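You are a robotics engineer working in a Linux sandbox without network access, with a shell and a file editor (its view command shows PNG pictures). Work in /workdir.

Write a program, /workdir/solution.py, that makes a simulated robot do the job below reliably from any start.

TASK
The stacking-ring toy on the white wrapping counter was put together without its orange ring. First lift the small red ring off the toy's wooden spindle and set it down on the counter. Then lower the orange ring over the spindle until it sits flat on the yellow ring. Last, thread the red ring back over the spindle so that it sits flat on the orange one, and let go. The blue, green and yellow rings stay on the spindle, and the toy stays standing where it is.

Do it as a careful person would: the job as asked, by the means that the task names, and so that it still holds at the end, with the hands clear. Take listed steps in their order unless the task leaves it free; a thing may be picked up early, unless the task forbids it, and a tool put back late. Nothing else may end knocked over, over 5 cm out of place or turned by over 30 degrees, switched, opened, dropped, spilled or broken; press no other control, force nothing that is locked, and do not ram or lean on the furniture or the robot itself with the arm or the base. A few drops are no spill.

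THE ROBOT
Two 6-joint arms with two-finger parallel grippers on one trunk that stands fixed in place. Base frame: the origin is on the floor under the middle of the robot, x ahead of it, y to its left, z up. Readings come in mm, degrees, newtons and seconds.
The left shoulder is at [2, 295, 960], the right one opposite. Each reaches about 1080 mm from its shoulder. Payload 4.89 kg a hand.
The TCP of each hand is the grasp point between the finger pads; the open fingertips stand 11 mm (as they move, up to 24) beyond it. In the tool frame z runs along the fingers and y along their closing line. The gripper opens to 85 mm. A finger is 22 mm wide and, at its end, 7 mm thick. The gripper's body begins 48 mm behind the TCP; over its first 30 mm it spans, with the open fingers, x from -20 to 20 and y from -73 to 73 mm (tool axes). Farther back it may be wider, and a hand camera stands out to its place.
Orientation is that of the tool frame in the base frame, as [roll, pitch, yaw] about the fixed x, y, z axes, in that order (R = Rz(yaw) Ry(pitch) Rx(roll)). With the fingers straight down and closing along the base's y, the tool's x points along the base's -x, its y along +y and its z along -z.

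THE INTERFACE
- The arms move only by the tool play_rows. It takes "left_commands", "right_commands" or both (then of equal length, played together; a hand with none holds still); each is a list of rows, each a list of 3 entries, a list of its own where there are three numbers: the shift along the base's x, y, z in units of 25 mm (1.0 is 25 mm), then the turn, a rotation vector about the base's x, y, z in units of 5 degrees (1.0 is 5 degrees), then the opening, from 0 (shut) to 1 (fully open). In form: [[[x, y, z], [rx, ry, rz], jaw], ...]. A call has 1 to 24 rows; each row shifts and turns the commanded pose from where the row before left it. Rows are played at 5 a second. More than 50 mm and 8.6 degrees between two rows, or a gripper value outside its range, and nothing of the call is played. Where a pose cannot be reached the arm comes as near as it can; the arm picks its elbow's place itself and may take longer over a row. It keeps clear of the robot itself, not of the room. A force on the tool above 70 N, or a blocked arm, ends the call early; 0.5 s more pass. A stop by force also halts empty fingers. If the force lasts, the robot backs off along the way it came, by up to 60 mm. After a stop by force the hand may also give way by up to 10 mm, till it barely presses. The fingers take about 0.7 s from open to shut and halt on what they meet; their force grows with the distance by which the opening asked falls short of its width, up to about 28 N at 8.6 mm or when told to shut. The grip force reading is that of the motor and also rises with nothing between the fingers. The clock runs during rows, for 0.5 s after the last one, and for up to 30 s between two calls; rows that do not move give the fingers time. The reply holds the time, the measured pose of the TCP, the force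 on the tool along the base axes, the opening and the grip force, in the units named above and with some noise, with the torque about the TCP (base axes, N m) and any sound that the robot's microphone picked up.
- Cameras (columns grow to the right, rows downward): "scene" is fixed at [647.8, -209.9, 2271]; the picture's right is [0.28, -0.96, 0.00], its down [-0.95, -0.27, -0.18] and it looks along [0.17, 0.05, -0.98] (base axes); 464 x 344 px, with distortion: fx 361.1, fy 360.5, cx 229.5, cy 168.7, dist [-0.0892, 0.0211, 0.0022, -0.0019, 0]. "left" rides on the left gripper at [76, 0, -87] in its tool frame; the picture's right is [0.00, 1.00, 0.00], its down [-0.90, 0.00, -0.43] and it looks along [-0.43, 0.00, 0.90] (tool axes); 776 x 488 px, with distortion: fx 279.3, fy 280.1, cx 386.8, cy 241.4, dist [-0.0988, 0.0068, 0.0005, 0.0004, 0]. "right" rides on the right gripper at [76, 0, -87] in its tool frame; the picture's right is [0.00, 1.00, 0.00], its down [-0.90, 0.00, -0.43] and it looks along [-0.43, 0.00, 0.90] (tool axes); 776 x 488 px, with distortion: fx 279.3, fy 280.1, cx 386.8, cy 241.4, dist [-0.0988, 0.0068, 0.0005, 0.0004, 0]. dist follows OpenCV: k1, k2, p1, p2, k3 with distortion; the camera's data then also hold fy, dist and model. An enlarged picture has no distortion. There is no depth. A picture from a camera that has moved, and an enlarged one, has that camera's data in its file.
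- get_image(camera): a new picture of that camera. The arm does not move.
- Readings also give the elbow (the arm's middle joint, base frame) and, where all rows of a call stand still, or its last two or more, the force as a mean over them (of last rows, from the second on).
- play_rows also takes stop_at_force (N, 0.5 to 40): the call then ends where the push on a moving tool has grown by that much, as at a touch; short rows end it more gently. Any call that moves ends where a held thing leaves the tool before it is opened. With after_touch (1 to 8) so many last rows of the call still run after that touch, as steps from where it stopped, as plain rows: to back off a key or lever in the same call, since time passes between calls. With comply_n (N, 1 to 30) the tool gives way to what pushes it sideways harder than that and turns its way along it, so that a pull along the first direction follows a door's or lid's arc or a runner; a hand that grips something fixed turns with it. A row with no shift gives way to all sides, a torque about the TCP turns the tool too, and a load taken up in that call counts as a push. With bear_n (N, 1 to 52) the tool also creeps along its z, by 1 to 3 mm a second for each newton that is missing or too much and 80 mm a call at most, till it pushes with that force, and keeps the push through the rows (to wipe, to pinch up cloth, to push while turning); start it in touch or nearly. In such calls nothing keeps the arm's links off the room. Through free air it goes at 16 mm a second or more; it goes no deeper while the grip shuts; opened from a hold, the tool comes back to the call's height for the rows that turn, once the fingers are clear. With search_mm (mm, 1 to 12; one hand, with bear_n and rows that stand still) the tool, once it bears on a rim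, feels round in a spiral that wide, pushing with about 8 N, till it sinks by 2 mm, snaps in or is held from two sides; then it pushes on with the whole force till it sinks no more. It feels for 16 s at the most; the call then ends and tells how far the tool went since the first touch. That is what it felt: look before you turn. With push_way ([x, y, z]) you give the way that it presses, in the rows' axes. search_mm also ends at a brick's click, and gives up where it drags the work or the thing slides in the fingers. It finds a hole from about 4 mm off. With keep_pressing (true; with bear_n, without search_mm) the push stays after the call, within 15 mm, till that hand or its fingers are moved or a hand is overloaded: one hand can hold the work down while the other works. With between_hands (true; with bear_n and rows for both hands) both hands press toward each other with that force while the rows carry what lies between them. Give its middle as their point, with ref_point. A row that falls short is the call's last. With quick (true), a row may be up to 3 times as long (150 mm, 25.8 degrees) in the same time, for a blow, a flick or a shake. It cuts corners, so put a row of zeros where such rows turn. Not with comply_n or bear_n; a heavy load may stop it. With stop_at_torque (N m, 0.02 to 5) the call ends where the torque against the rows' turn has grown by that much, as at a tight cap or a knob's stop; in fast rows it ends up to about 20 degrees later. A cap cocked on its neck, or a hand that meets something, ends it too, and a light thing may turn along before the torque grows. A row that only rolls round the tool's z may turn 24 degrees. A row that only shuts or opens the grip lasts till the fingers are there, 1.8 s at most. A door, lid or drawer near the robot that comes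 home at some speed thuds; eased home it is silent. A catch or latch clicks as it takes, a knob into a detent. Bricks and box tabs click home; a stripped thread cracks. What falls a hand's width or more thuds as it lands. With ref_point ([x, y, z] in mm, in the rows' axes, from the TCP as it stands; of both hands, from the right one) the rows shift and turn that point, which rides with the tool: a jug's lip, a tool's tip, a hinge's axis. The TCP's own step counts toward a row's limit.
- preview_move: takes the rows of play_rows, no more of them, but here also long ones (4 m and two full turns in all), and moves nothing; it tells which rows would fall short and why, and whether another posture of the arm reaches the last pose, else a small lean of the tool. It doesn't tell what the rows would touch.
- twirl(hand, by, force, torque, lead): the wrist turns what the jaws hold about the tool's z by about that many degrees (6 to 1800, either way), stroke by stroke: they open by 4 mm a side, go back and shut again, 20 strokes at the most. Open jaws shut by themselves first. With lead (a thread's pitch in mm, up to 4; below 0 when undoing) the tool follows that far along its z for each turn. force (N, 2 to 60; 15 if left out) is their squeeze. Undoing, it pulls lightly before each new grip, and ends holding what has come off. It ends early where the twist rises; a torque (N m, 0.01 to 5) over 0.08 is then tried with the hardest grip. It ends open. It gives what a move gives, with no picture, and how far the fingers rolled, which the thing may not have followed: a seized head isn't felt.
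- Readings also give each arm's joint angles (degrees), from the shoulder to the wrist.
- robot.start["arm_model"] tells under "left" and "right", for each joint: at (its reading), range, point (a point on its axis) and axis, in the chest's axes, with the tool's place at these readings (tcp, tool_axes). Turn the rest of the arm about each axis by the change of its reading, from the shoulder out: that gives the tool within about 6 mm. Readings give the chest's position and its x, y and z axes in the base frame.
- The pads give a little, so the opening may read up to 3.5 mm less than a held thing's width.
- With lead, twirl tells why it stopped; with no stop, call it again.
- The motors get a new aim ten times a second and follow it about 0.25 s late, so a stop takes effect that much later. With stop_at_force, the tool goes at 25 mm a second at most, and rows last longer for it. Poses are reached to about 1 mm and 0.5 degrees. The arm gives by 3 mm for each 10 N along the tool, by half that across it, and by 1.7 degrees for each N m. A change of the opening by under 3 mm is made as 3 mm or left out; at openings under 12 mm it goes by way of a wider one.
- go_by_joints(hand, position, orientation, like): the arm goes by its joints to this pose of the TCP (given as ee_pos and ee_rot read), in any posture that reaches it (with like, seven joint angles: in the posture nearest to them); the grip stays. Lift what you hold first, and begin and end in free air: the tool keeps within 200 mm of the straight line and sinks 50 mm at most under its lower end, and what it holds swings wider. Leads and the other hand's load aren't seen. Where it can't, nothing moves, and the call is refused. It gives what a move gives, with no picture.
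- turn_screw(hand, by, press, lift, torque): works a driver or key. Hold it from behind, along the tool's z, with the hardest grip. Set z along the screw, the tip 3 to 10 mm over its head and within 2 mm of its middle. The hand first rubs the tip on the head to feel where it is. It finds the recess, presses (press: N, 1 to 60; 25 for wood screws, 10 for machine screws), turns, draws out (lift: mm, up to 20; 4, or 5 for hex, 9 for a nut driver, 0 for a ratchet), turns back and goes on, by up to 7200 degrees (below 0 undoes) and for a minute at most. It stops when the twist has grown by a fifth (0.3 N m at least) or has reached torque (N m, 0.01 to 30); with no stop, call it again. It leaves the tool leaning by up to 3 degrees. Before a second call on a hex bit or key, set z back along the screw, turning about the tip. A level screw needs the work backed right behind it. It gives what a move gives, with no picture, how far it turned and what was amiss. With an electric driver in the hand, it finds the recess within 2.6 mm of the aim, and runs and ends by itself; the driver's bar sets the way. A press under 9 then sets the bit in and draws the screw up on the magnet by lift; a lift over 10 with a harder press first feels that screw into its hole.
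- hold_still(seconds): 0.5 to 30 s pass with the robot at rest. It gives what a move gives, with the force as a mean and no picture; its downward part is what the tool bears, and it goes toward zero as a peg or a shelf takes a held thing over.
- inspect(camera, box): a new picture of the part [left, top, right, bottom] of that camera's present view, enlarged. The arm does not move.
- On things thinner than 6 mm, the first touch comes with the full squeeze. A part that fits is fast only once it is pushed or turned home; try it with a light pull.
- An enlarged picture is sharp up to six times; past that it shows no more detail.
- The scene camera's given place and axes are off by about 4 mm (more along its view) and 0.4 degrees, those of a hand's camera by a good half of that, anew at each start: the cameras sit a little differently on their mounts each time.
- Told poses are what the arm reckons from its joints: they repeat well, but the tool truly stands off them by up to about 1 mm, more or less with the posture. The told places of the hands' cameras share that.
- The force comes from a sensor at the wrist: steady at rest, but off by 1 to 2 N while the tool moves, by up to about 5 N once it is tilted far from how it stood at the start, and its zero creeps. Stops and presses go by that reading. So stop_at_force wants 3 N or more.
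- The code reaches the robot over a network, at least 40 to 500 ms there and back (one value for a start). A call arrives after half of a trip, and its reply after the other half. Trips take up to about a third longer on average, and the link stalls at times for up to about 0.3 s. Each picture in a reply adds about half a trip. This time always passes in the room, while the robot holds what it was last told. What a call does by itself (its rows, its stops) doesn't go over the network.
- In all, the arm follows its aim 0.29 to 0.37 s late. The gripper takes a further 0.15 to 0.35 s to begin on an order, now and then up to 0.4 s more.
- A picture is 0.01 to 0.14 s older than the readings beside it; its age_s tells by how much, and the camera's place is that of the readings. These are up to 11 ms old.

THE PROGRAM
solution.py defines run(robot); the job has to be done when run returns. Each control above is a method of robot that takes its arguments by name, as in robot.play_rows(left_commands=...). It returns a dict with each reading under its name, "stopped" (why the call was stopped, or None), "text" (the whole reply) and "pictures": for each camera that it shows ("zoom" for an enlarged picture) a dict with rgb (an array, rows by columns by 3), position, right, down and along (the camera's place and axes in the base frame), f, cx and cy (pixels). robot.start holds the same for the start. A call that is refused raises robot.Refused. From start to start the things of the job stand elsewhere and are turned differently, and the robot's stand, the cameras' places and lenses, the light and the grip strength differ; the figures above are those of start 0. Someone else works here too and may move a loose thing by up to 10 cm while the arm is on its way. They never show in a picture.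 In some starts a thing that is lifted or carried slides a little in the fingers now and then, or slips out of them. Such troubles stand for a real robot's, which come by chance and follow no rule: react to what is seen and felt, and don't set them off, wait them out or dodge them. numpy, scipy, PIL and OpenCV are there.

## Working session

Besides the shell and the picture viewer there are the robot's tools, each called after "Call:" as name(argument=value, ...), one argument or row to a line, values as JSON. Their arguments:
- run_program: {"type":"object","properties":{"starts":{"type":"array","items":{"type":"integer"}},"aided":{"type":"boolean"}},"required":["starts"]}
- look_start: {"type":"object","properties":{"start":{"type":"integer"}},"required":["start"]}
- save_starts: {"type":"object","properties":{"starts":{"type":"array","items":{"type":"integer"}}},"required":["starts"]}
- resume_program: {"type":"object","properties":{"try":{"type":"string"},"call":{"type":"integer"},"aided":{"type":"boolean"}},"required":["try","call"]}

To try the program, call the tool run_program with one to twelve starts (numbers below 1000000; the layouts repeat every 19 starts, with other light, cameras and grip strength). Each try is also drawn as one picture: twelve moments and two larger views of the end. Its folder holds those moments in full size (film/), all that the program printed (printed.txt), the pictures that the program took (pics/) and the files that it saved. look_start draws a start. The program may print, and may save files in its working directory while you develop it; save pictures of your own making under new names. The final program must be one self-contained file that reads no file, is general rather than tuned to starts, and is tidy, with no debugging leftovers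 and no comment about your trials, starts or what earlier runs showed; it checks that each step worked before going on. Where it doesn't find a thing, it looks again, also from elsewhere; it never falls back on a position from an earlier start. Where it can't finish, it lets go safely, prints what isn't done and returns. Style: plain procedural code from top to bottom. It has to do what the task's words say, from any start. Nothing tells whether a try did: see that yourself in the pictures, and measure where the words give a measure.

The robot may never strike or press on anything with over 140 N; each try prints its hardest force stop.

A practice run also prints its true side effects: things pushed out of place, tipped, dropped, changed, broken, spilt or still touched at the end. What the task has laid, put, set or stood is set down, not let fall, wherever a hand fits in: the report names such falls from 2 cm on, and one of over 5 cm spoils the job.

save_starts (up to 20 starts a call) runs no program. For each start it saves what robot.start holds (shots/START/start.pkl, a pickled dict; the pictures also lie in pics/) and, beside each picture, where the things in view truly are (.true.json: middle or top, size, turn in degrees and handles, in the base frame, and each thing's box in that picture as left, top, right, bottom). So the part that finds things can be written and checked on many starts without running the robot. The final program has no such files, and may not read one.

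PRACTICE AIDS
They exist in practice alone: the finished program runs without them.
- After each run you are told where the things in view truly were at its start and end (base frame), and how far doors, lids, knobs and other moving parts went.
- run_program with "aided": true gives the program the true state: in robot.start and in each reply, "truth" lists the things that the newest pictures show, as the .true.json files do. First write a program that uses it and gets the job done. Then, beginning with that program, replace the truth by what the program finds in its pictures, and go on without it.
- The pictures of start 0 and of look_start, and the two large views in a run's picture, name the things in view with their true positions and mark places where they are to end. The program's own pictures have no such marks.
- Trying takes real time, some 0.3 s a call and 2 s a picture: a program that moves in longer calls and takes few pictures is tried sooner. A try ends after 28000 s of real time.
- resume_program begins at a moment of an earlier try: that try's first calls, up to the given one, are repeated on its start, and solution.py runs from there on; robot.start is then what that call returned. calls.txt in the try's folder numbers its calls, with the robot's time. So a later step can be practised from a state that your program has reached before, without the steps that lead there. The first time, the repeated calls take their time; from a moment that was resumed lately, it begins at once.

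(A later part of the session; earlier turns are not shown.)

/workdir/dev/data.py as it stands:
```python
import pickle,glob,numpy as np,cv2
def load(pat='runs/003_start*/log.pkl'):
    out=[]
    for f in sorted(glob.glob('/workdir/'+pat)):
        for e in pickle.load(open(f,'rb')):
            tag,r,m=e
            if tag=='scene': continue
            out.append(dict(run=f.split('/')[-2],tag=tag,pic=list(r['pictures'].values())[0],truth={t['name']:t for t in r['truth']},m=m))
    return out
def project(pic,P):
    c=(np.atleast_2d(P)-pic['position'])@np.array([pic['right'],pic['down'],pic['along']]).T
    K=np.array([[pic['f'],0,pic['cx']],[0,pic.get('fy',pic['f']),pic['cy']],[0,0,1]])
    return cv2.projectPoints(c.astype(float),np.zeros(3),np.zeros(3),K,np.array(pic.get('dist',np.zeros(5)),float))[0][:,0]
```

View /workdir/m1.png

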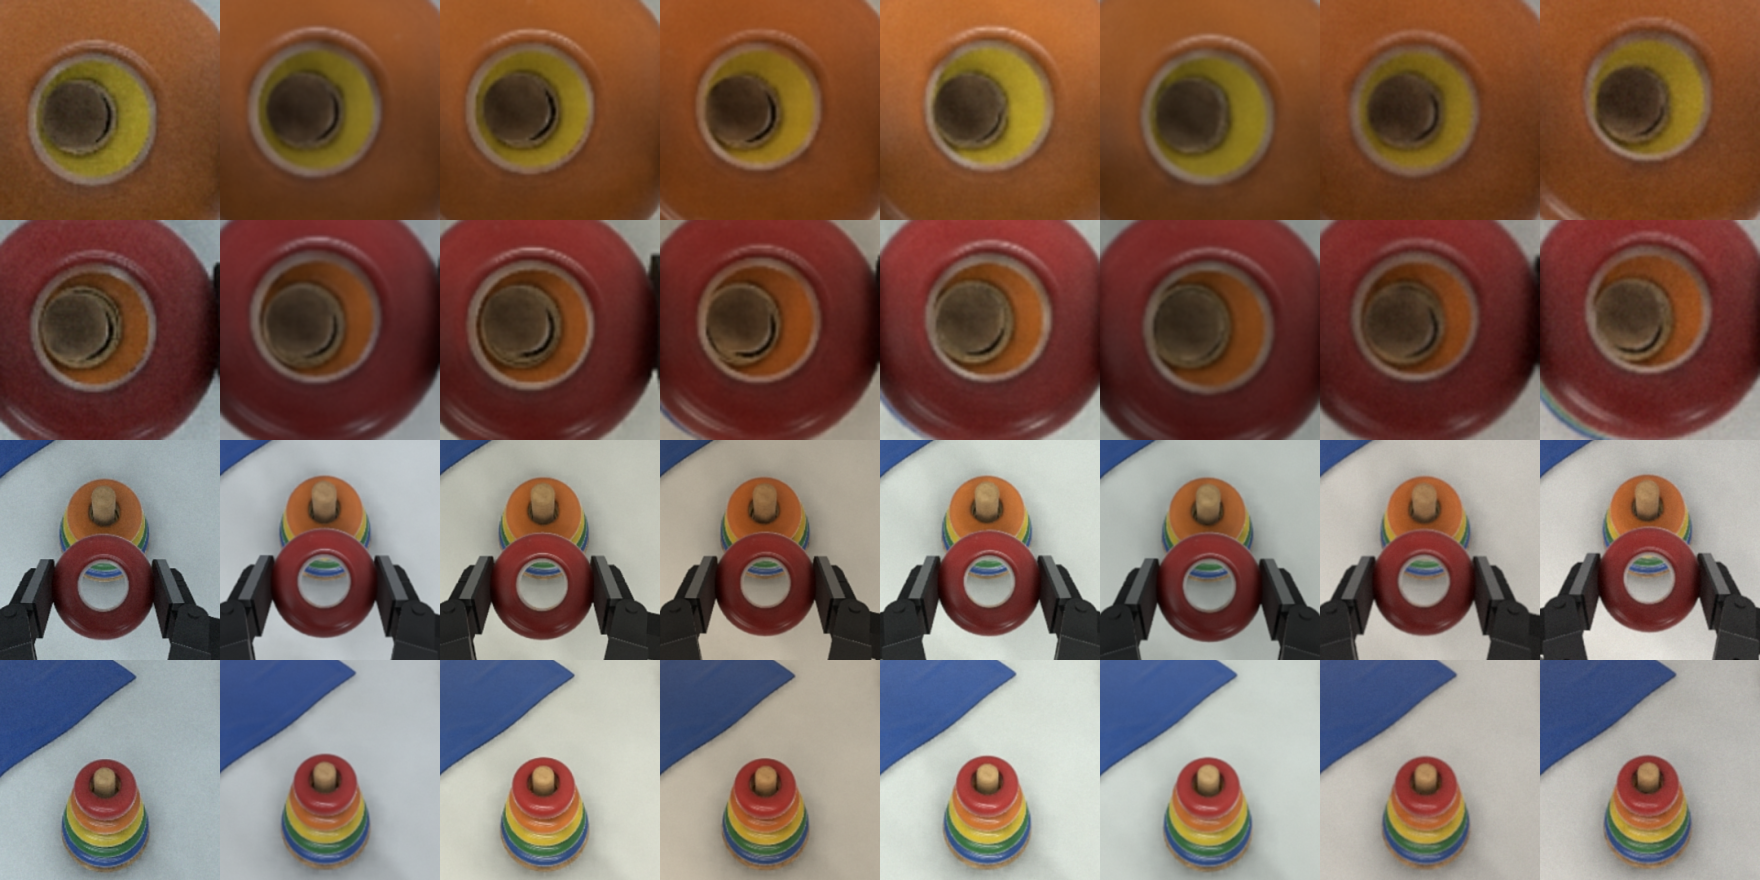

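```bash
cd /workdir/dev; cat > vis.py <<'E'
import numpy as np, cv2
from scipy.optimize import least_squares
UP=np.array([0,0,1.])
H=21.6
RINGS={'red':dict(r=29.,hole=13.5,hue=(-14,11),sat=.36),'orange':dict(r=35.,hole=13.5,hue=(12,29),sat=.54),'yellow':dict(r=41.5,hole=13.5,hue=(39,58),sat=.42)}
def hsv_of(pic):
    if 'hsv' not in pic:
        rgb=cv2.GaussianBlur(pic['rgb'].astype(np.float32),(0,0),0.6)
        px=rgb[::4,::4].reshape(-1,3); v=px.max(1)
        white=np.median(px[(px.min(1)>0.7*v)&(v>=np.median(v))],0)
        hsv=cv2.cvtColor(rgb/white,cv2.COLOR_RGB2HSV); hsv[...,0]=(hsv[...,0]+60)%360-60
        pic['hsv']=hsv
    return pic['hsv']
def mask_of(pic,c):
    h,s,v=cv2.split(hsv_of(pic)); R=RINGS[c]
    m=((h>R['hue'][0])&(h<R['hue'][1])&(s>R['sat'])&(v>.15)).astype(np.uint8)
    return cv2.morphologyEx(m,cv2.MORPH_OPEN,np.ones((3,3),np.uint8))
def rays(pic,uv):
    K=np.array([[pic['f'],0,pic['cx']],[0,pic.get('fy',pic['f']),pic['cy']],[0,0,1]])
    xy=cv2.undistortPointsIter(np.asarray(uv,float).reshape(-1,1,2),K,np.array(pic.get('dist',np.zeros(5)),float),None,None,(3,30,1e-6))[:,0]
    d=np.c_[xy,np.ones(len(xy))]@np.array([pic['right'],pic['down'],pic['along']])
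    return d/np.linalg.norm(d,axis=1,keepdims=True)
def miss(eye,d,centre,n,r,hole,Hh=H):
    wall=(r-hole)/2; k=2*wall/Hh-1
    o=eye-centre; o=o+k*(o@n)[...,None]*n; d=d+k*(d@n)[:,None]*n; d=d/np.linalg.norm(d,axis=1,keepdims=True)
    a=np.cross(n,[.8,.6,.01]); a/=np.linalg.norm(a); t=np.linspace(0,2*np.pi,120,endpoint=False)[:,None]
    core=(r-wall)*(np.cos(t)*a+np.sin(t)*np.cross(n,a))-o
    return np.sqrt(np.maximum(((core**2).sum(1)-(d@core.T)**2).min(1),0))-wall
E
cat > cal.py <<'E'
from data import *; from vis import *
from scipy.spatial.transform import Rotation as Ro
D=load()
def pts(d,c,centre):
    m=mask_of(d['pic'],c); cs,_=cv2.findContours(m,cv2.RETR_LIST,cv2.CHAIN_APPROX_NONE)
    uv=np.vstack([x[:,0] for x in cs if len(x)>25]); r=rays(d['pic'],uv)
    e=miss(d['pic']['position'],r,centre,UP,RINGS[c]['r'],13.5); return r[abs(e)<5][::2]
for c in('red','orange','yellow'):
  print(c)
  for run in sorted({d['run'] for d in D}):
    obs=[]
    for d in D:
        t=d['truth'].get(c+' ring')
        if d['run']!=run or not t or t['tilt']>1 or d['tag'].split()[0] not in('hover','near','survey','left','check'): continue
        C=np.array(t['centre']); C[2]={911:910.8,988:988.2,967:966.7,1010:1009.7}.get(C[2],C[2])
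        v=C-d['pic']['position']
        if np.hypot(*v[:2])>-v[2]*.7 or (c=='orange' and C[2]>950 and d['truth']['red ring']['centre'][2]>1000) or (c=='yellow' and (d['truth']['red ring']['centre'][2]>980 or d['truth']['orange ring']['centre'][2]>980)): continue
        obs.append((d,C,pts(d,c,C)))
    if not obs: continue
    def f(x):
        return np.concatenate([miss(d['pic']['position']+x[:3],r,C,UP,x[3],x[4])+x[5]*np.linalg.norm(C-d['pic']['position'])/279 for d,C,r in obs])
    o=least_squares(f,[0,0,0,RINGS[c]['r'],13.5,0],loss='cauchy',f_scale=.7)
    b=o.x[:3]; print(run,len(obs),'fwd,lat,z',np.round([b[:2]@[.707,.707],b[:2]@[-.707,.707],b[2]],1),'r,hole,px',o.x[3:].round(2),'med',np.median(abs(o.fun)).round(2))
E
python3 cal.py
```

```text
red
003_start1 4 fwd,lat,z [-1.2 -0.1 -2.5] r,hole,px [27.6  14.68  0.62] med 0.22
003_start10 15 fwd,lat,z [ 0.9 -2.9 -0.8] r,hole,px [27.49 14.62 -0.06] med 0.44
003_start15 12 fwd,lat,z [-0.3 -1.7 -4.2] r,hole,px [28.06 14.36  0.55] med 0.32
003_start16 12 fwd,lat,z [-0.6 -2.9 -1.3] r,hole,px [ 2.755e+01  1.469e+01 -1.000e-02] med 0.34Traceback (most recent call last):
  File "/workdir/dev/cal.py", line 18, in <module>
    obs.append((d,C,pts(d,c,C)))
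                    ~~~^^^^^^^
  File "/workdir/dev/cal.py", line 6, in pts
    uv=np.vstack([x[:,0] for x in cs if len(x)>25]); r=rays(d['pic'],uv)
    return _nx.concatenate(arrs, 0, dtype=dtype, casting=casting)
           ~~~~~~~~~~~~~~~^^^^^^^^^^^^^^^^^^^^^^^^^^^^^^^^^^^^^^^
ValueError: need at least one array to concatenate
```

```bash
cd /workdir/dev; python3 - <<'E'
s=open('cal.py').read()
s=s.replace("    uv=np.vstack([x[:,0] for x in cs if len(x)>25])","    uv=np.vstack([x[:,0] for x in cs if len(x)>25]+[np.zeros((1,2))])")
s=s.replace("obs.append((d,C,pts(d,c,C)))","r=pts(d,c,C); obs+=[(d,C,r)] if len(r)>20 else []")
s=s.replace("x[3],x[4])","x[3],x[4],x[6])").replace("13.5,0]","13.5,0,21.6]").replace("D=load()","D=load(); np.set_printoptions(suppress=True)")
open('cal.py','w').write(s)
E
python3 cal.py
```

```text
red
003_start1 4 fwd,lat,z [-1.1 -0.1 -3.7] r,hole,px [26.99 14.84  0.35 30.81] med 0.21
003_start10 15 fwd,lat,z [ 0.9 -2.9 -0.9] r,hole,px [27.58 14.6  -0.12 13.96] med 0.4
003_start15 12 fwd,lat,z [-0.3 -1.7 -4.5] r,hole,px [28.   14.39  0.43 17.53] med 0.31
003_start16 12 fwd,lat,z [-0.6 -2.9 -1.1] r,hole,px [27.72 14.62  0.11 19.49] med 0.33
003_start17 13 fwd,lat,z [-1.  -0.9 -5.8] r,hole,px [27.51 14.81  0.07 30.74] med 0.44
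003_start2 12 fwd,lat,z [-1.1 -2.8  1.2] r,hole,px [27.11 15.22 -0.39 27.69] med 0.38
003_start3 12 fwd,lat,z [-1.3 -0.  -2.2] r,hole,px [27.   14.91 -0.34 26.4 ] med 0.35
003_start4 14 fwd,lat,z [ 0.8  1.  -3.8] r,hole,px [28.19 14.26  0.63 19.13] med 0.36
003_start5 14 fwd,lat,z [-1.3 -2.9 -0.9] r,hole,px [27.82 14.53  0.27 17.05] med 0.38
003_start6 12 fwd,lat,z [ 2.3 -1.6 -5.9] r,hole,px [27.14 14.76 -0.17 27.11] med 0.31
003_start7 7 fwd,lat,z [-0.3  0.7 -8.8] r,hole,px [27.67 14.46  0.73 31.75] med 0.33
003_start9 12 fwd,lat,z [-3.3 -0.3 -1.7] r,hole,px [27.04 15.15 -0.44 25.98] med 0.35
orange
003_start1 8 fwd,lat,z [-1.3 -0.2  1.6] r,hole,px [34.31 13.87  0.84 20.82] med 0.35
003_start10 9 fwd,lat,z [ 1.2 -3.1  1.6] r,hole,px [34.08 14.    0.59 22.81] med 0.44
003_start15 10 fwd,lat,z [-0.  -1.9 -1.5] r,hole,px [34.72 13.85  1.21 22.46] med 0.37
003_start16 7 fwd,lat,z [-0.6 -3.   2.3] r,hole,px [34.42 14.05  0.69 22.96] med 0.38
003_start17 8 fwd,lat,z [-1.2 -1.2 -8.3] r,hole,px [32.68 14.63 -0.11 29.07] med 0.5
003_start2 10 fwd,lat,z [-0.7 -2.9  2.3] r,hole,px [33.9  13.73  0.58 21.8 ] med 0.4
003_start3 10 fwd,lat,z [-1.  -0.4  1. ] r,hole,px [34.39 13.76  1.04 22.57] med 0.35
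003_start4 9 fwd,lat,z [ 0.8  0.7 -1. ] r,hole,px [34.64 13.88  1.04 22.18] med 0.38
003_start5 12 fwd,lat,z [-0.8 -3.1  1.2] r,hole,px [34.54 13.79  1.28 22.67] med 0.4
003_start6 4 fwd,lat,z [ 2.4 -1.6 -3.8] r,hole,px [33.45 14.47  0.13 20.84] med 0.32
003_start7 10 fwd,lat,z [-0.   0.3 -6.1] r,hole,px [33.9  13.79  0.53 20.18] med 0.39
003_start9 8 fwd,lat,z [-3.1 -0.5  1.4] r,hole,px [33.98 14.2   0.51 21.58] med 0.3
yellow
003_start1 1 fwd,lat,z [  95.9   91.8 -224.1] r,hole,px [ 22.68 -22.68  24.29  30.95] med 0.0
003_start10 3 fwd,lat,z [ 0.7 -3.8  3.1] r,hole,px [45.06  5.59  5.08 39.99] med 0.3
003_start15 1 fwd,lat,z [  94.8   91.7 -222.8] r,hole,px [ 16.05 -16.05  17.29  26.03] med 0.0
003_start16 1 fwd,lat,z [  95.    92.1 -221.7] r,hole,px [ 9.52 -9.52 10.29 15.9 ] med 0.0
003_start17 7 fwd,lat,z [-1.6 -1.6 -4. ] r,hole,px [41.22 12.19  0.65 26.63] med 0.45
003_start2 1 fwd,lat,z [  95.7   93.3 -222.8] r,hole,px [ 13.33 -13.33  14.32  20.97] med 0.0
003_start3 1 fwd,lat,z [  95.    91.8 -221.4] r,hole,px [ 22.16 -22.16  23.98  23.97] med 0.0
003_start4 1 fwd,lat,z [  95.2   92.7 -221.9] r,hole,px [ 25.61 -25.61  27.63  30.06] med 0.0
003_start5 3 fwd,lat,z [-1.1 -2.7  1.8] r,hole,px [42.28  9.31  1.89 28.69] med 0.33
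003_start6 5 fwd,lat,z [ 2.4 -2.2 -2.4] r,hole,px [40.47 11.09  0.21 27.47] med 0.32
003_start9 1 fwd,lat,z [  94.9   92.1 -222.1] r,hole,px [ 12.86 -12.86  13.88  18.91] med 0.0
```

```bash
cd /workdir/dev; cat > fcal.py <<'E'
from data import *; from vis import *
from scipy.spatial.transform import Rotation as Ro
from scipy.ndimage import map_coordinates, gaussian_filter1d
def fingercal(pic,tcp,R,X=-11,Z=11,G=42.5):
    grey=pic['rgb'].astype(float).mean(2); A=[];B=[]
    eye=R.T@(pic['position']-tcp)
    for side in(-1,1):
        for p,along in [((X,side*G,z),(0,0,1)) for z in np.linspace(-18,2,8)]+[((x,side*G,Z),(1,0,0)) for x in np.linspace(-4,4,5)]:
            u,v=project(pic,tcp+R@p)[0]; us=u+np.arange(-12,12.01,.25)
            prof=gaussian_filter1d(map_coordinates(grey,[0*us+v,us],order=1),3,order=1)*-side
            d=R.T@rays(pic,[[us[prof.argmax()],v]])[0]; n=np.cross(d,along); n/=np.linalg.norm(n)
            A.append(n); B.append(n@(p-eye))
    A=np.array(A);B=np.array(B)
    o=least_squares(lambda b:A@b-B,np.zeros(3),loss='cauchy',f_scale=.3)
    return o.x,np.mean(abs(o.fun)<.5)
if __name__=='__main__':
  D=load(); np.set_printoptions(suppress=True)
  for run in sorted({d['run'] for d in D}):
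    bs=[]
    for d in D:
        if d['run']==run and d['m']['right_finger_gap']>84:
            R=Ro.from_euler('xyz',d['m']['right_ee_rot'],degrees=True).as_matrix()
            b,q=fingercal(d['pic'],np.array(d['m']['right_ee_pos']),R); w=R@b
            bs.append(np.r_[b,w[:2]@[.707,.707],w[:2]@[-.707,.707],w[2],q])
    bs=np.array(bs); g=bs[bs[:,6]>.9]
    print(run,len(g),len(bs),'tool',np.median(g[:,:3],0).round(1),'fwd lat z',np.median(g[:,3:6],0).round(1),'sd',g[:,:3].std(0).round(2),'first',bs[0].round(1)[[0,1,2,6]], (R.T@(d['pic']['position']-d['m']['right_ee_pos'])).round(1))
E
python3 fcal.py
```

```text
003_start1 16 18 tool [-0.1 -1.  -2.1] fwd lat z [-1.5  1.   1.6] sd [0.23 0.16 0.27] first [ 0.1 -0.8 -1.7  0.9] [ 75.8  -0.7 -87. ]
003_start10 15 18 tool [ 1.9  2.2 -1.1] fwd lat z [ 0.9 -2.2  2. ] sd [0.2  0.12 0.16] first [ 2.1  2.1 -1.2  0.9] [ 75.6  -1.3 -87.2]
003_start15 17 18 tool [-1.7  1.8  1.6] fwd lat z [-0.3 -1.8 -2.3] sd [0.19 0.14 0.43] first [-1.8  1.6  1.8  1. ] [ 75.3  -0.5 -87.4]
003_start16 18 18 tool [ 0.   2.9 -1.8] fwd lat z [-1.1 -2.9  1.4] sd [0.16 0.14 0.19] first [ 0.   2.9 -2.1  1. ] [ 75.6  -0.5 -87.2]
003_start17 17 18 tool [-3.9 -0.1  2.5] fwd lat z [-1.5  0.1 -4.4] sd [0.28 0.17 0.35] first [-3.8 -0.3  2.5  1. ] [ 75.9  -0.5 -86.9]
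003_start2 18 18 tool [ 1.3  1.1 -3. ] fwd lat z [-1.  -1.1  3.1] sd [0.16 0.11 0.25] first [ 1.4  1.  -2.8  1. ] [ 75.2  -0.2 -87.6]
003_start3 18 18 tool [ 0.3 -0.5 -2.2] fwd lat z [-1.2  0.5  1.9] sd [0.1  0.17 0.24] first [ 0.3 -0.8 -2.2  1. ] [ 75.2  -0.5 -87.6]
003_start4 18 18 tool [-1.2 -0.8  2.2] fwd lat z [ 0.6  0.8 -2.5] sd [0.15 0.17 0.14] first [-0.9 -0.5  2.1  1. ] [ 75.6  -0.2 -87.2]
003_start5 16 18 tool [ 0.1  2.6 -1.7] fwd lat z [-1.  -2.6  1.4] sd [0.13 0.15 0.29] first [ 0.2  2.6 -1.   0.8] [ 75.6   0.1 -87.2]
003_start6 18 18 tool [-0.2  1.2  3. ] fwd lat z [ 1.8 -1.2 -2.4] sd [0.15 0.14 0.24] first [-0.1  1.2  3.   1. ] [ 75.9  -0.3 -86.9]
003_start7 17 18 tool [-3.1 -0.7  3.5] fwd lat z [-0.3  0.7 -4.7] sd [0.24 0.12 0.29] first [-3.  -0.9  3.6  0.9] [ 75.8   0.1 -87. ]
003_start9 18 18 tool [-0.6 -0.4 -3.6] fwd lat z [-2.8  0.4  2.3] sd [0.24 0.14 0.4 ] first [-0.9 -0.2 -3.3  1. ] [ 75.8  -0.4 -87. ]
```

```bash
cd /workdir && ls && cat dev/explore2.py && cat dev/vis.py && cat dev/fcal.py && cat dev/data.py
```

```text
dev
m1.png
m2.png
m3.png
pics
runs
shots
solution.py
start0
import numpy as np, pickle
from scipy.spatial.transform import Rotation as Ro

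def RR(psi,th):
    p,t=np.radians([psi,th]); z=np.array([np.sin(t)*np.cos(p),np.sin(t)*np.sin(p),-np.cos(t)]); x=np.array([np.cos(t)*np.cos(p),np.cos(t)*np.sin(p),np.sin(t)])
    return np.c_[x,np.cross(z,x),z]

def run(robot):
    hand='right'
    st={'r':robot.start,'psi':180.,'th':0.,'jaw':1.}
    log=[]; tr={t['name']:t for t in robot.start['truth']}
    def move(P,psi=None,th=None,jaw=None,step=35,**kw):
        r=st['r']; p0=np.array(r[hand+'_ee_pos']); R=Ro.from_euler('xyz',r[hand+'_ee_rot'],degrees=True).as_matrix()
        psi=st['psi'] if psi is None else psi; th=st['th'] if th is None else th; jaw=st['jaw'] if jaw is None else jaw
        n=int(max(1,np.ceil(np.linalg.norm(P-p0)/step),np.ceil(np.hypot(psi-st['psi'],th-st['th'])/7.5)))
        rows=[]
        for i in range(1,n+1):
            Rn=RR(st['psi']+(psi-st['psi'])*i/n,st['th']+(th-st['th'])*i/n)
            rows.append([list((P-p0)/n/25),list(np.degrees(Ro.from_matrix(Rn@R.T).as_rotvec())/5),jaw]); R=Rn
        if 'stop_at_force' not in kw: rows+= [[[0,0,0],[0,0,0],jaw]]*2
        for i in range(0,len(rows),24):
            r=robot.play_rows(**{hand+'_commands':rows[i:i+24]},**kw)
            if r['stopped']: break
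        st.update(r=r,psi=psi,th=th,jaw=jaw)
        print('move',np.round(P,1),'->',r[hand+'_ee_pos'],r[hand+'_ee_rot'],r[hand+'_contact_force'],r[hand+'_finger_gap'],r[hand+'_gripper_force'],r['stopped'],r['clock'],[ (k,r[k]) for k in r if 'sound' in k or 'hear' in k])
        return r
    def snap(tag):
        r=robot.get_image(camera=hand); log.append((tag,r,st['r'])); pickle.dump(log,open('log.pkl','wb'))
        tr.update({t['name']:t for t in r['truth']})
        print('   snap',tag,[(t['name'][:6],t['centre'],t['tilt']) for t in r['truth'] if t['name'] in('red ring','orange ring','stacking rings')])
        return r
    C=lambda n:np.array(tr[n]['centre'])
    def gt(c,tip,H=9.5):
        R=RR(st['psi'],st['th']); s=H/(np.sin(np.radians(40))+np.cos(np.radians(40)))
        return c-R@np.array([-11+s,0,tip-s])
    tcp=lambda:np.array(st['r'][hand+'_ee_pos'])
    toy=C('stacking rings')
    robot.play_rows(left_commands=[[[-0.6,0.6,0],[0,0,0],1]]*6)
    move(np.array([620,-200,1170.]),45,0)
    move(np.array([toy[0]-110,toy[1]-90,1170.]),45,40); snap('survey')
    def pick(name,tip,hi):
        for k in range(2):
            c=C(name); move(gt(c,tip)+[0,0,hi]); snap('hover '+name)
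        move(gt(C(name),tip)+[0,0,20],step=20); snap('near '+name)
        move(gt(C(name),tip),step=5,stop_at_force=5); move(gt(C(name),tip)); snap('at '+name)
        move(tcp(),jaw=0); snap('shut '+name)
    def thread(name,tip,z):
        p=tcp(); move(np.r_[p[:2],gt(np.array([0,0,1058]),tip)[2]],step=15); snap('up '+name)
        t=C('stacking rings'); t[2]=1058
        move(gt(t,tip)+[-46,-46,0],step=20); snap('beside '+name)
        t=C('stacking rings'); t[2]=1058
        move(gt(t,tip)+[3,-4,0],step=20); snap('off '+name)
        move(tcp()+t-C(name)); snap('over '+name)
        move(tcp()+[0,0,z-4-1058],step=4,stop_at_force=4); snap('seated '+name)
        move(tcp(),jaw=1); move(tcp()+[0,0,80],step=15); snap('left '+name)
        move(tcp()+[-80,-80,0]); snap('check '+name)
    pick('red ring',19.8,80)
    move(tcp()+[0,0,70],step=8); snap('lifted')
    move(tcp()+[0,-130,0],step=20); snap('carried')
    move(tcp()+[0,0,-125],step=20); move(tcp()+[0,0,-30],step=3,stop_at_force=4); snap('down')
    move(tcp(),jaw=1); move(tcp()+[0,0,150],step=25); snap('left')
    pick('orange ring',16.8,150)
    thread('orange ring',16.8,988)
    pick('red ring',19.8,150)
    thread('red ring',19.8,1010)
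import numpy as np, cv2
from scipy.optimize import least_squares
UP=np.array([0,0,1.])
H=21.6
RINGS={'red':dict(r=29.,hole=13.5,hue=(-14,11),sat=.36),'orange':dict(r=35.,hole=13.5,hue=(12,29),sat=.54),'yellow':dict(r=41.5,hole=13.5,hue=(39,58),sat=.42)}
def hsv_of(pic):
    if 'hsv' not in pic:
        rgb=cv2.GaussianBlur(pic['rgb'].astype(np.float32),(0,0),0.6)
        px=rgb[::4,::4].reshape(-1,3); v=px.max(1)
        white=np.median(px[(px.min(1)>0.7*v)&(v>=np.median(v))],0)
        hsv=cv2.cvtColor(rgb/white,cv2.COLOR_RGB2HSV); hsv[...,0]=(hsv[...,0]+60)%360-60
        pic['hsv']=hsv
    return pic['hsv']
def mask_of(pic,c):
    h,s,v=cv2.split(hsv_of(pic)); R=RINGS[c]
    m=((h>R['hue'][0])&(h<R['hue'][1])&(s>R['sat'])&(v>.15)).astype(np.uint8)
    return cv2.morphologyEx(m,cv2.MORPH_OPEN,np.ones((3,3),np.uint8))
def rays(pic,uv):
    K=np.array([[pic['f'],0,pic['cx']],[0,pic.get('fy',pic['f']),pic['cy']],[0,0,1]])
    xy=cv2.undistortPointsIter(np.asarray(uv,float).reshape(-1,1,2),K,np.array(pic.get('dist',np.zeros(5)),float),None,None,(3,30,1e-6))[:,0]
    d=np.c_[xy,np.ones(len(xy))]@np.array([pic['right'],pic['down'],pic['along']])
    return d/np.linalg.norm(d,axis=1,keepdims=True)
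def miss(eye,d,centre,n,r,hole,Hh=H):
    wall=(r-hole)/2; k=2*wall/Hh-1
    o=eye-centre; o=o+k*(o@n)[...,None]*n; d=d+k*(d@n)[:,None]*n; d=d/np.linalg.norm(d,axis=1,keepdims=True)
    a=np.cross(n,[.8,.6,.01]); a/=np.linalg.norm(a); t=np.linspace(0,2*np.pi,120,endpoint=False)[:,None]
    core=(r-wall)*(np.cos(t)*a+np.sin(t)*np.cross(n,a))-o
    return np.sqrt(np.maximum(((core**2).sum(1)-(d@core.T)**2).min(1),0))-wall
from data import *; from vis import *
from scipy.spatial.transform import Rotation as Ro
from scipy.ndimage import map_coordinates, gaussian_filter1d
def fingercal(pic,tcp,R,X=-11,Z=11,G=42.5):
    grey=pic['rgb'].astype(float).mean(2); A=[];B=[]
    eye=R.T@(pic['position']-tcp)
    for side in(-1,1):
        for p,along in [((X,side*G,z),(0,0,1)) for z in np.linspace(-18,2,8)]+[((x,side*G,Z),(1,0,0)) for x in np.linspace(-4,4,5)]:
            u,v=project(pic,tcp+R@p)[0]; us=u+np.arange(-12,12.01,.25)
            prof=gaussian_filter1d(map_coordinates(grey,[0*us+v,us],order=1),3,order=1)*-side
            d=R.T@rays(pic,[[us[prof.argmax()],v]])[0]; n=np.cross(d,along); n/=np.linalg.norm(n)
            A.append(n); B.append(n@(p-eye))
    A=np.array(A);B=np.array(B)
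    o=least_squares(lambda b:A@b-B,np.zeros(3),loss='cauchy',f_scale=.3)
    return o.x,np.mean(abs(o.fun)<.5)
if __name__=='__main__':
  D=load(); np.set_printoptions(suppress=True)
  for run in sorted({d['run'] for d in D}):
    bs=[]
    for d in D:
        if d['run']==run and d['m']['right_finger_gap']>84:
            R=Ro.from_euler('xyz',d['m']['right_ee_rot'],degrees=True).as_matrix()
            b,q=fingercal(d['pic'],np.array(d['m']['right_ee_pos']),R); w=R@b
            bs.append(np.r_[b,w[:2]@[.707,.707],w[:2]@[-.707,.707],w[2],q])
    bs=np.array(bs); g=bs[bs[:,6]>.9]
    print(run,len(g),len(bs),'tool',np.median(g[:,:3],0).round(1),'fwd lat z',np.median(g[:,3:6],0).round(1),'sd',g[:,:3].std(0).round(2),'first',bs[0].round(1)[[0,1,2,6]], (R.T@(d['pic']['position']-d['m']['right_ee_pos'])).round(1))
import pickle,glob,numpy as np,cv2
def load(pat='runs/003_start*/log.pkl'):
    out=[]
    for f in sorted(glob.glob('/workdir/'+pat)):
        for e in pickle.load(open(f,'rb')):
            tag,r,m=e
            if tag=='scene': continue
            out.append(dict(run=f.split('/')[-2],tag=tag,pic=list(r['pictures'].values())[0],truth={t['name']:t for t in r['truth']},m=m))
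    return out
def project(pic,P):
    c=(np.atleast_2d(P)-pic['position'])@np.array([pic['right'],pic['down'],pic['along']]).T
    K=np.array([[pic['f'],0,pic['cx']],[0,pic.get('fy',pic['f']),pic['cy']],[0,0,1]])
    return cv2.projectPoints(c.astype(float),np.zeros(3),np.zeros(3),K,np.array(pic.get('dist',np.zeros(5)),float))[0][:,0]
```

```bash
cd /workdir && cat dev/kin.py && cat dev/cal.py && ls runs runs/003_start1 runs/003_start1/pics | head -80 && nproc
```

```text
import pickle, numpy as np
from scipy.spatial.transform import Rotation as Ro
from scipy.optimize import least_squares
s=pickle.load(open('/workdir/shots/0/start.pkl','rb'))
def fk(hand,q):
    m=s['arm_model'][hand]; R=np.eye(3); t=np.zeros(3)
    for a,p,ax,qi in zip(m['at'],m['point'],m['axis'],q):
        r=Ro.from_rotvec(np.radians(qi-a)*np.array(ax)).as_matrix(); p=np.array(p)
        t=t+R@(p-r@p); R=R@r
    return R@np.array(m['tcp'])+t+np.array([0,0,960]), R@np.array(m['tool_axes']).T
def RR(psi,th):
    p,t=np.radians([psi,th]); z=np.array([np.sin(t)*np.cos(p),np.sin(t)*np.sin(p),-np.cos(t)]); x=np.array([np.cos(t)*np.cos(p),np.cos(t)*np.sin(p),np.sin(t)])
    return np.c_[x,np.cross(z,x),z]
def ik(hand,P,R):
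    def f(v):
        q=np.r_[v[:2],0,v[2:]]; p,r=fk(hand,q)
        return np.r_[p-P,300*Ro.from_matrix(r@R.T).as_rotvec()]
    o=least_squares(f,[20,40,60,60,90,150],bounds=([-170,-95,2,-66,-170,-400],[170,112,164,273,170,400]))
    return np.round(o.x),round(np.linalg.norm(o.fun),1)
if __name__=='__main__':
  for P in [(910,0,1000),(910,0,1080),(910,0,1150),(810,-50,1080),(748,257,920),(641,-22,920),(742,-170,920)]:
    az=np.degrees(np.arctan2(P[1]+420,P[0]-60))
    for th in (0,20,30,40,50):
        print(P,th,[ (d,)+ik('right',np.array(P),RR(az+d,th)) for d in (10,40)])
from data import *; from vis import *
from scipy.spatial.transform import Rotation as Ro
D=load(); np.set_printoptions(suppress=True)
def pts(d,c,centre):
    m=mask_of(d['pic'],c); cs,_=cv2.findContours(m,cv2.RETR_LIST,cv2.CHAIN_APPROX_NONE)
    uv=np.vstack([x[:,0] for x in cs if len(x)>25]+[np.zeros((1,2))]); r=rays(d['pic'],uv)
    e=miss(d['pic']['position'],r,centre,UP,RINGS[c]['r'],13.5); return r[abs(e)<5][::2]
for c in('red','orange','yellow'):
  print(c)
  for run in sorted({d['run'] for d in D}):
    obs=[]
    for d in D:
        t=d['truth'].get(c+' ring')
        if d['run']!=run or not t or t['tilt']>1 or d['tag'].split()[0] not in('hover','near','survey','left','check'): continue
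        C=np.array(t['centre']); C[2]={911:910.8,988:988.2,967:966.7,1010:1009.7}.get(C[2],C[2])
        v=C-d['pic']['position']
        if np.hypot(*v[:2])>-v[2]*.7 or (c=='orange' and C[2]>950 and d['truth']['red ring']['centre'][2]>1000) or (c=='yellow' and (d['truth']['red ring']['centre'][2]>980 or d['truth']['orange ring']['centre'][2]>980)): continue
        r=pts(d,c,C); obs+=[(d,C,r)] if len(r)>20 else []
    if not obs: continue
    def f(x):
        return np.concatenate([miss(d['pic']['position']+x[:3],r,C,UP,x[3],x[4],x[6])+x[5]*np.linalg.norm(C-d['pic']['position'])/279 for d,C,r in obs])
    o=least_squares(f,[0,0,0,RINGS[c]['r'],13.5,0,21.6],loss='cauchy',f_scale=.7)
    b=o.x[:3]; print(run,len(obs),'fwd,lat,z',np.round([b[:2]@[.707,.707],b[:2]@[-.707,.707],b[2]],1),'r,hole,px',o.x[3:].round(2),'med',np.median(abs(o.fun)).round(2))
runs:
002_start0
003_start1
003_start10
003_start15
003_start16
003_start17
003_start2
003_start3
003_start4
003_start5
003_start6
003_start7
003_start9
004_start17
004_start7
005_start1
005_start17
005_start7
006_start10
006_start11
006_start12
006_start13
006_start15
006_start18
006_start5
006_start8

runs/003_start1:
calls.txt
film
film.png
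log.pkl
pics
printed.txt
solution.py

runs/003_start1/pics:
000_left.json
000_left.png
000_right.json
000_right.png
000_scene.json
000_scene.png
005_right.json
005_right.png
008_right.json
008_right.png
010_right.json
010_right.png
012_right.json
012_right.png
016_right.json
016_right.png
018_right.json
018_right.png
021_right.json
021_right.png
023_right.json
023_right.png
027_right.json
027_right.png
031_right.json
031_right.png
033_right.json
033_right.png
035_right.json
035_right.png
038_right.json
038_right.png
041_right.json
041_right.png
044_right.json
044_right.png
046_right.json
046_right.png
049_right.json
049_right.png
051_right.json
051_right.png
2
```

```bash
cd /workdir && cat > dev/sheet.py <<'EOF'
import sys,cv2,numpy as np
def sheet(imgs,path,cols=3,w=520,labels=None):
    out=[]
    for i,im in enumerate(imgs):
        im=cv2.resize(im,(w,int(w*488/776)),interpolation=cv2.INTER_AREA).copy()
        if labels: cv2.putText(im,str(labels[i]),(4,14),0,.45,(0,0,255),1,cv2.LINE_AA)
        out.append(im)
    while len(out)%cols: out.append(0*out[0])
    cv2.imwrite(path,np.vstack([np.hstack(out[i:i+cols]) for i in range(0,len(out),cols)])[...,::-1])
EOF
cd dev && python -c "
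from data import *; from sheet import sheet
D=load('runs/003_start2/log.pkl')
print([d['tag'] for d in D])
S=[D[i] for i in (0,2,4,6,8,9,11,13,16,18,19,21)]
sheet([d['pic']['rgb'] for d in S],'../m1.png',labels=[d['tag'] for d in S])
"
```

```text
['survey', 'hover red ring', 'hover red ring', 'near red ring', 'at red ring', 'shut red ring', 'lifted', 'carried', 'down', 'left', 'hover orange ring', 'hover orange ring', 'near orange ring', 'at orange ring', 'shut orange ring', 'up orange ring', 'beside orange ring', 'off orange ring', 'over orange ring', 'seated orange ring', 'left orange ring', 'check orange ring', 'hover red ring', 'hover red ring', 'near red ring', 'at red ring', 'shut red ring', 'up red ring', 'beside red ring', 'off red ring', 'over red ring', 'seated red ring', 'left red ring', 'check red ring']
```

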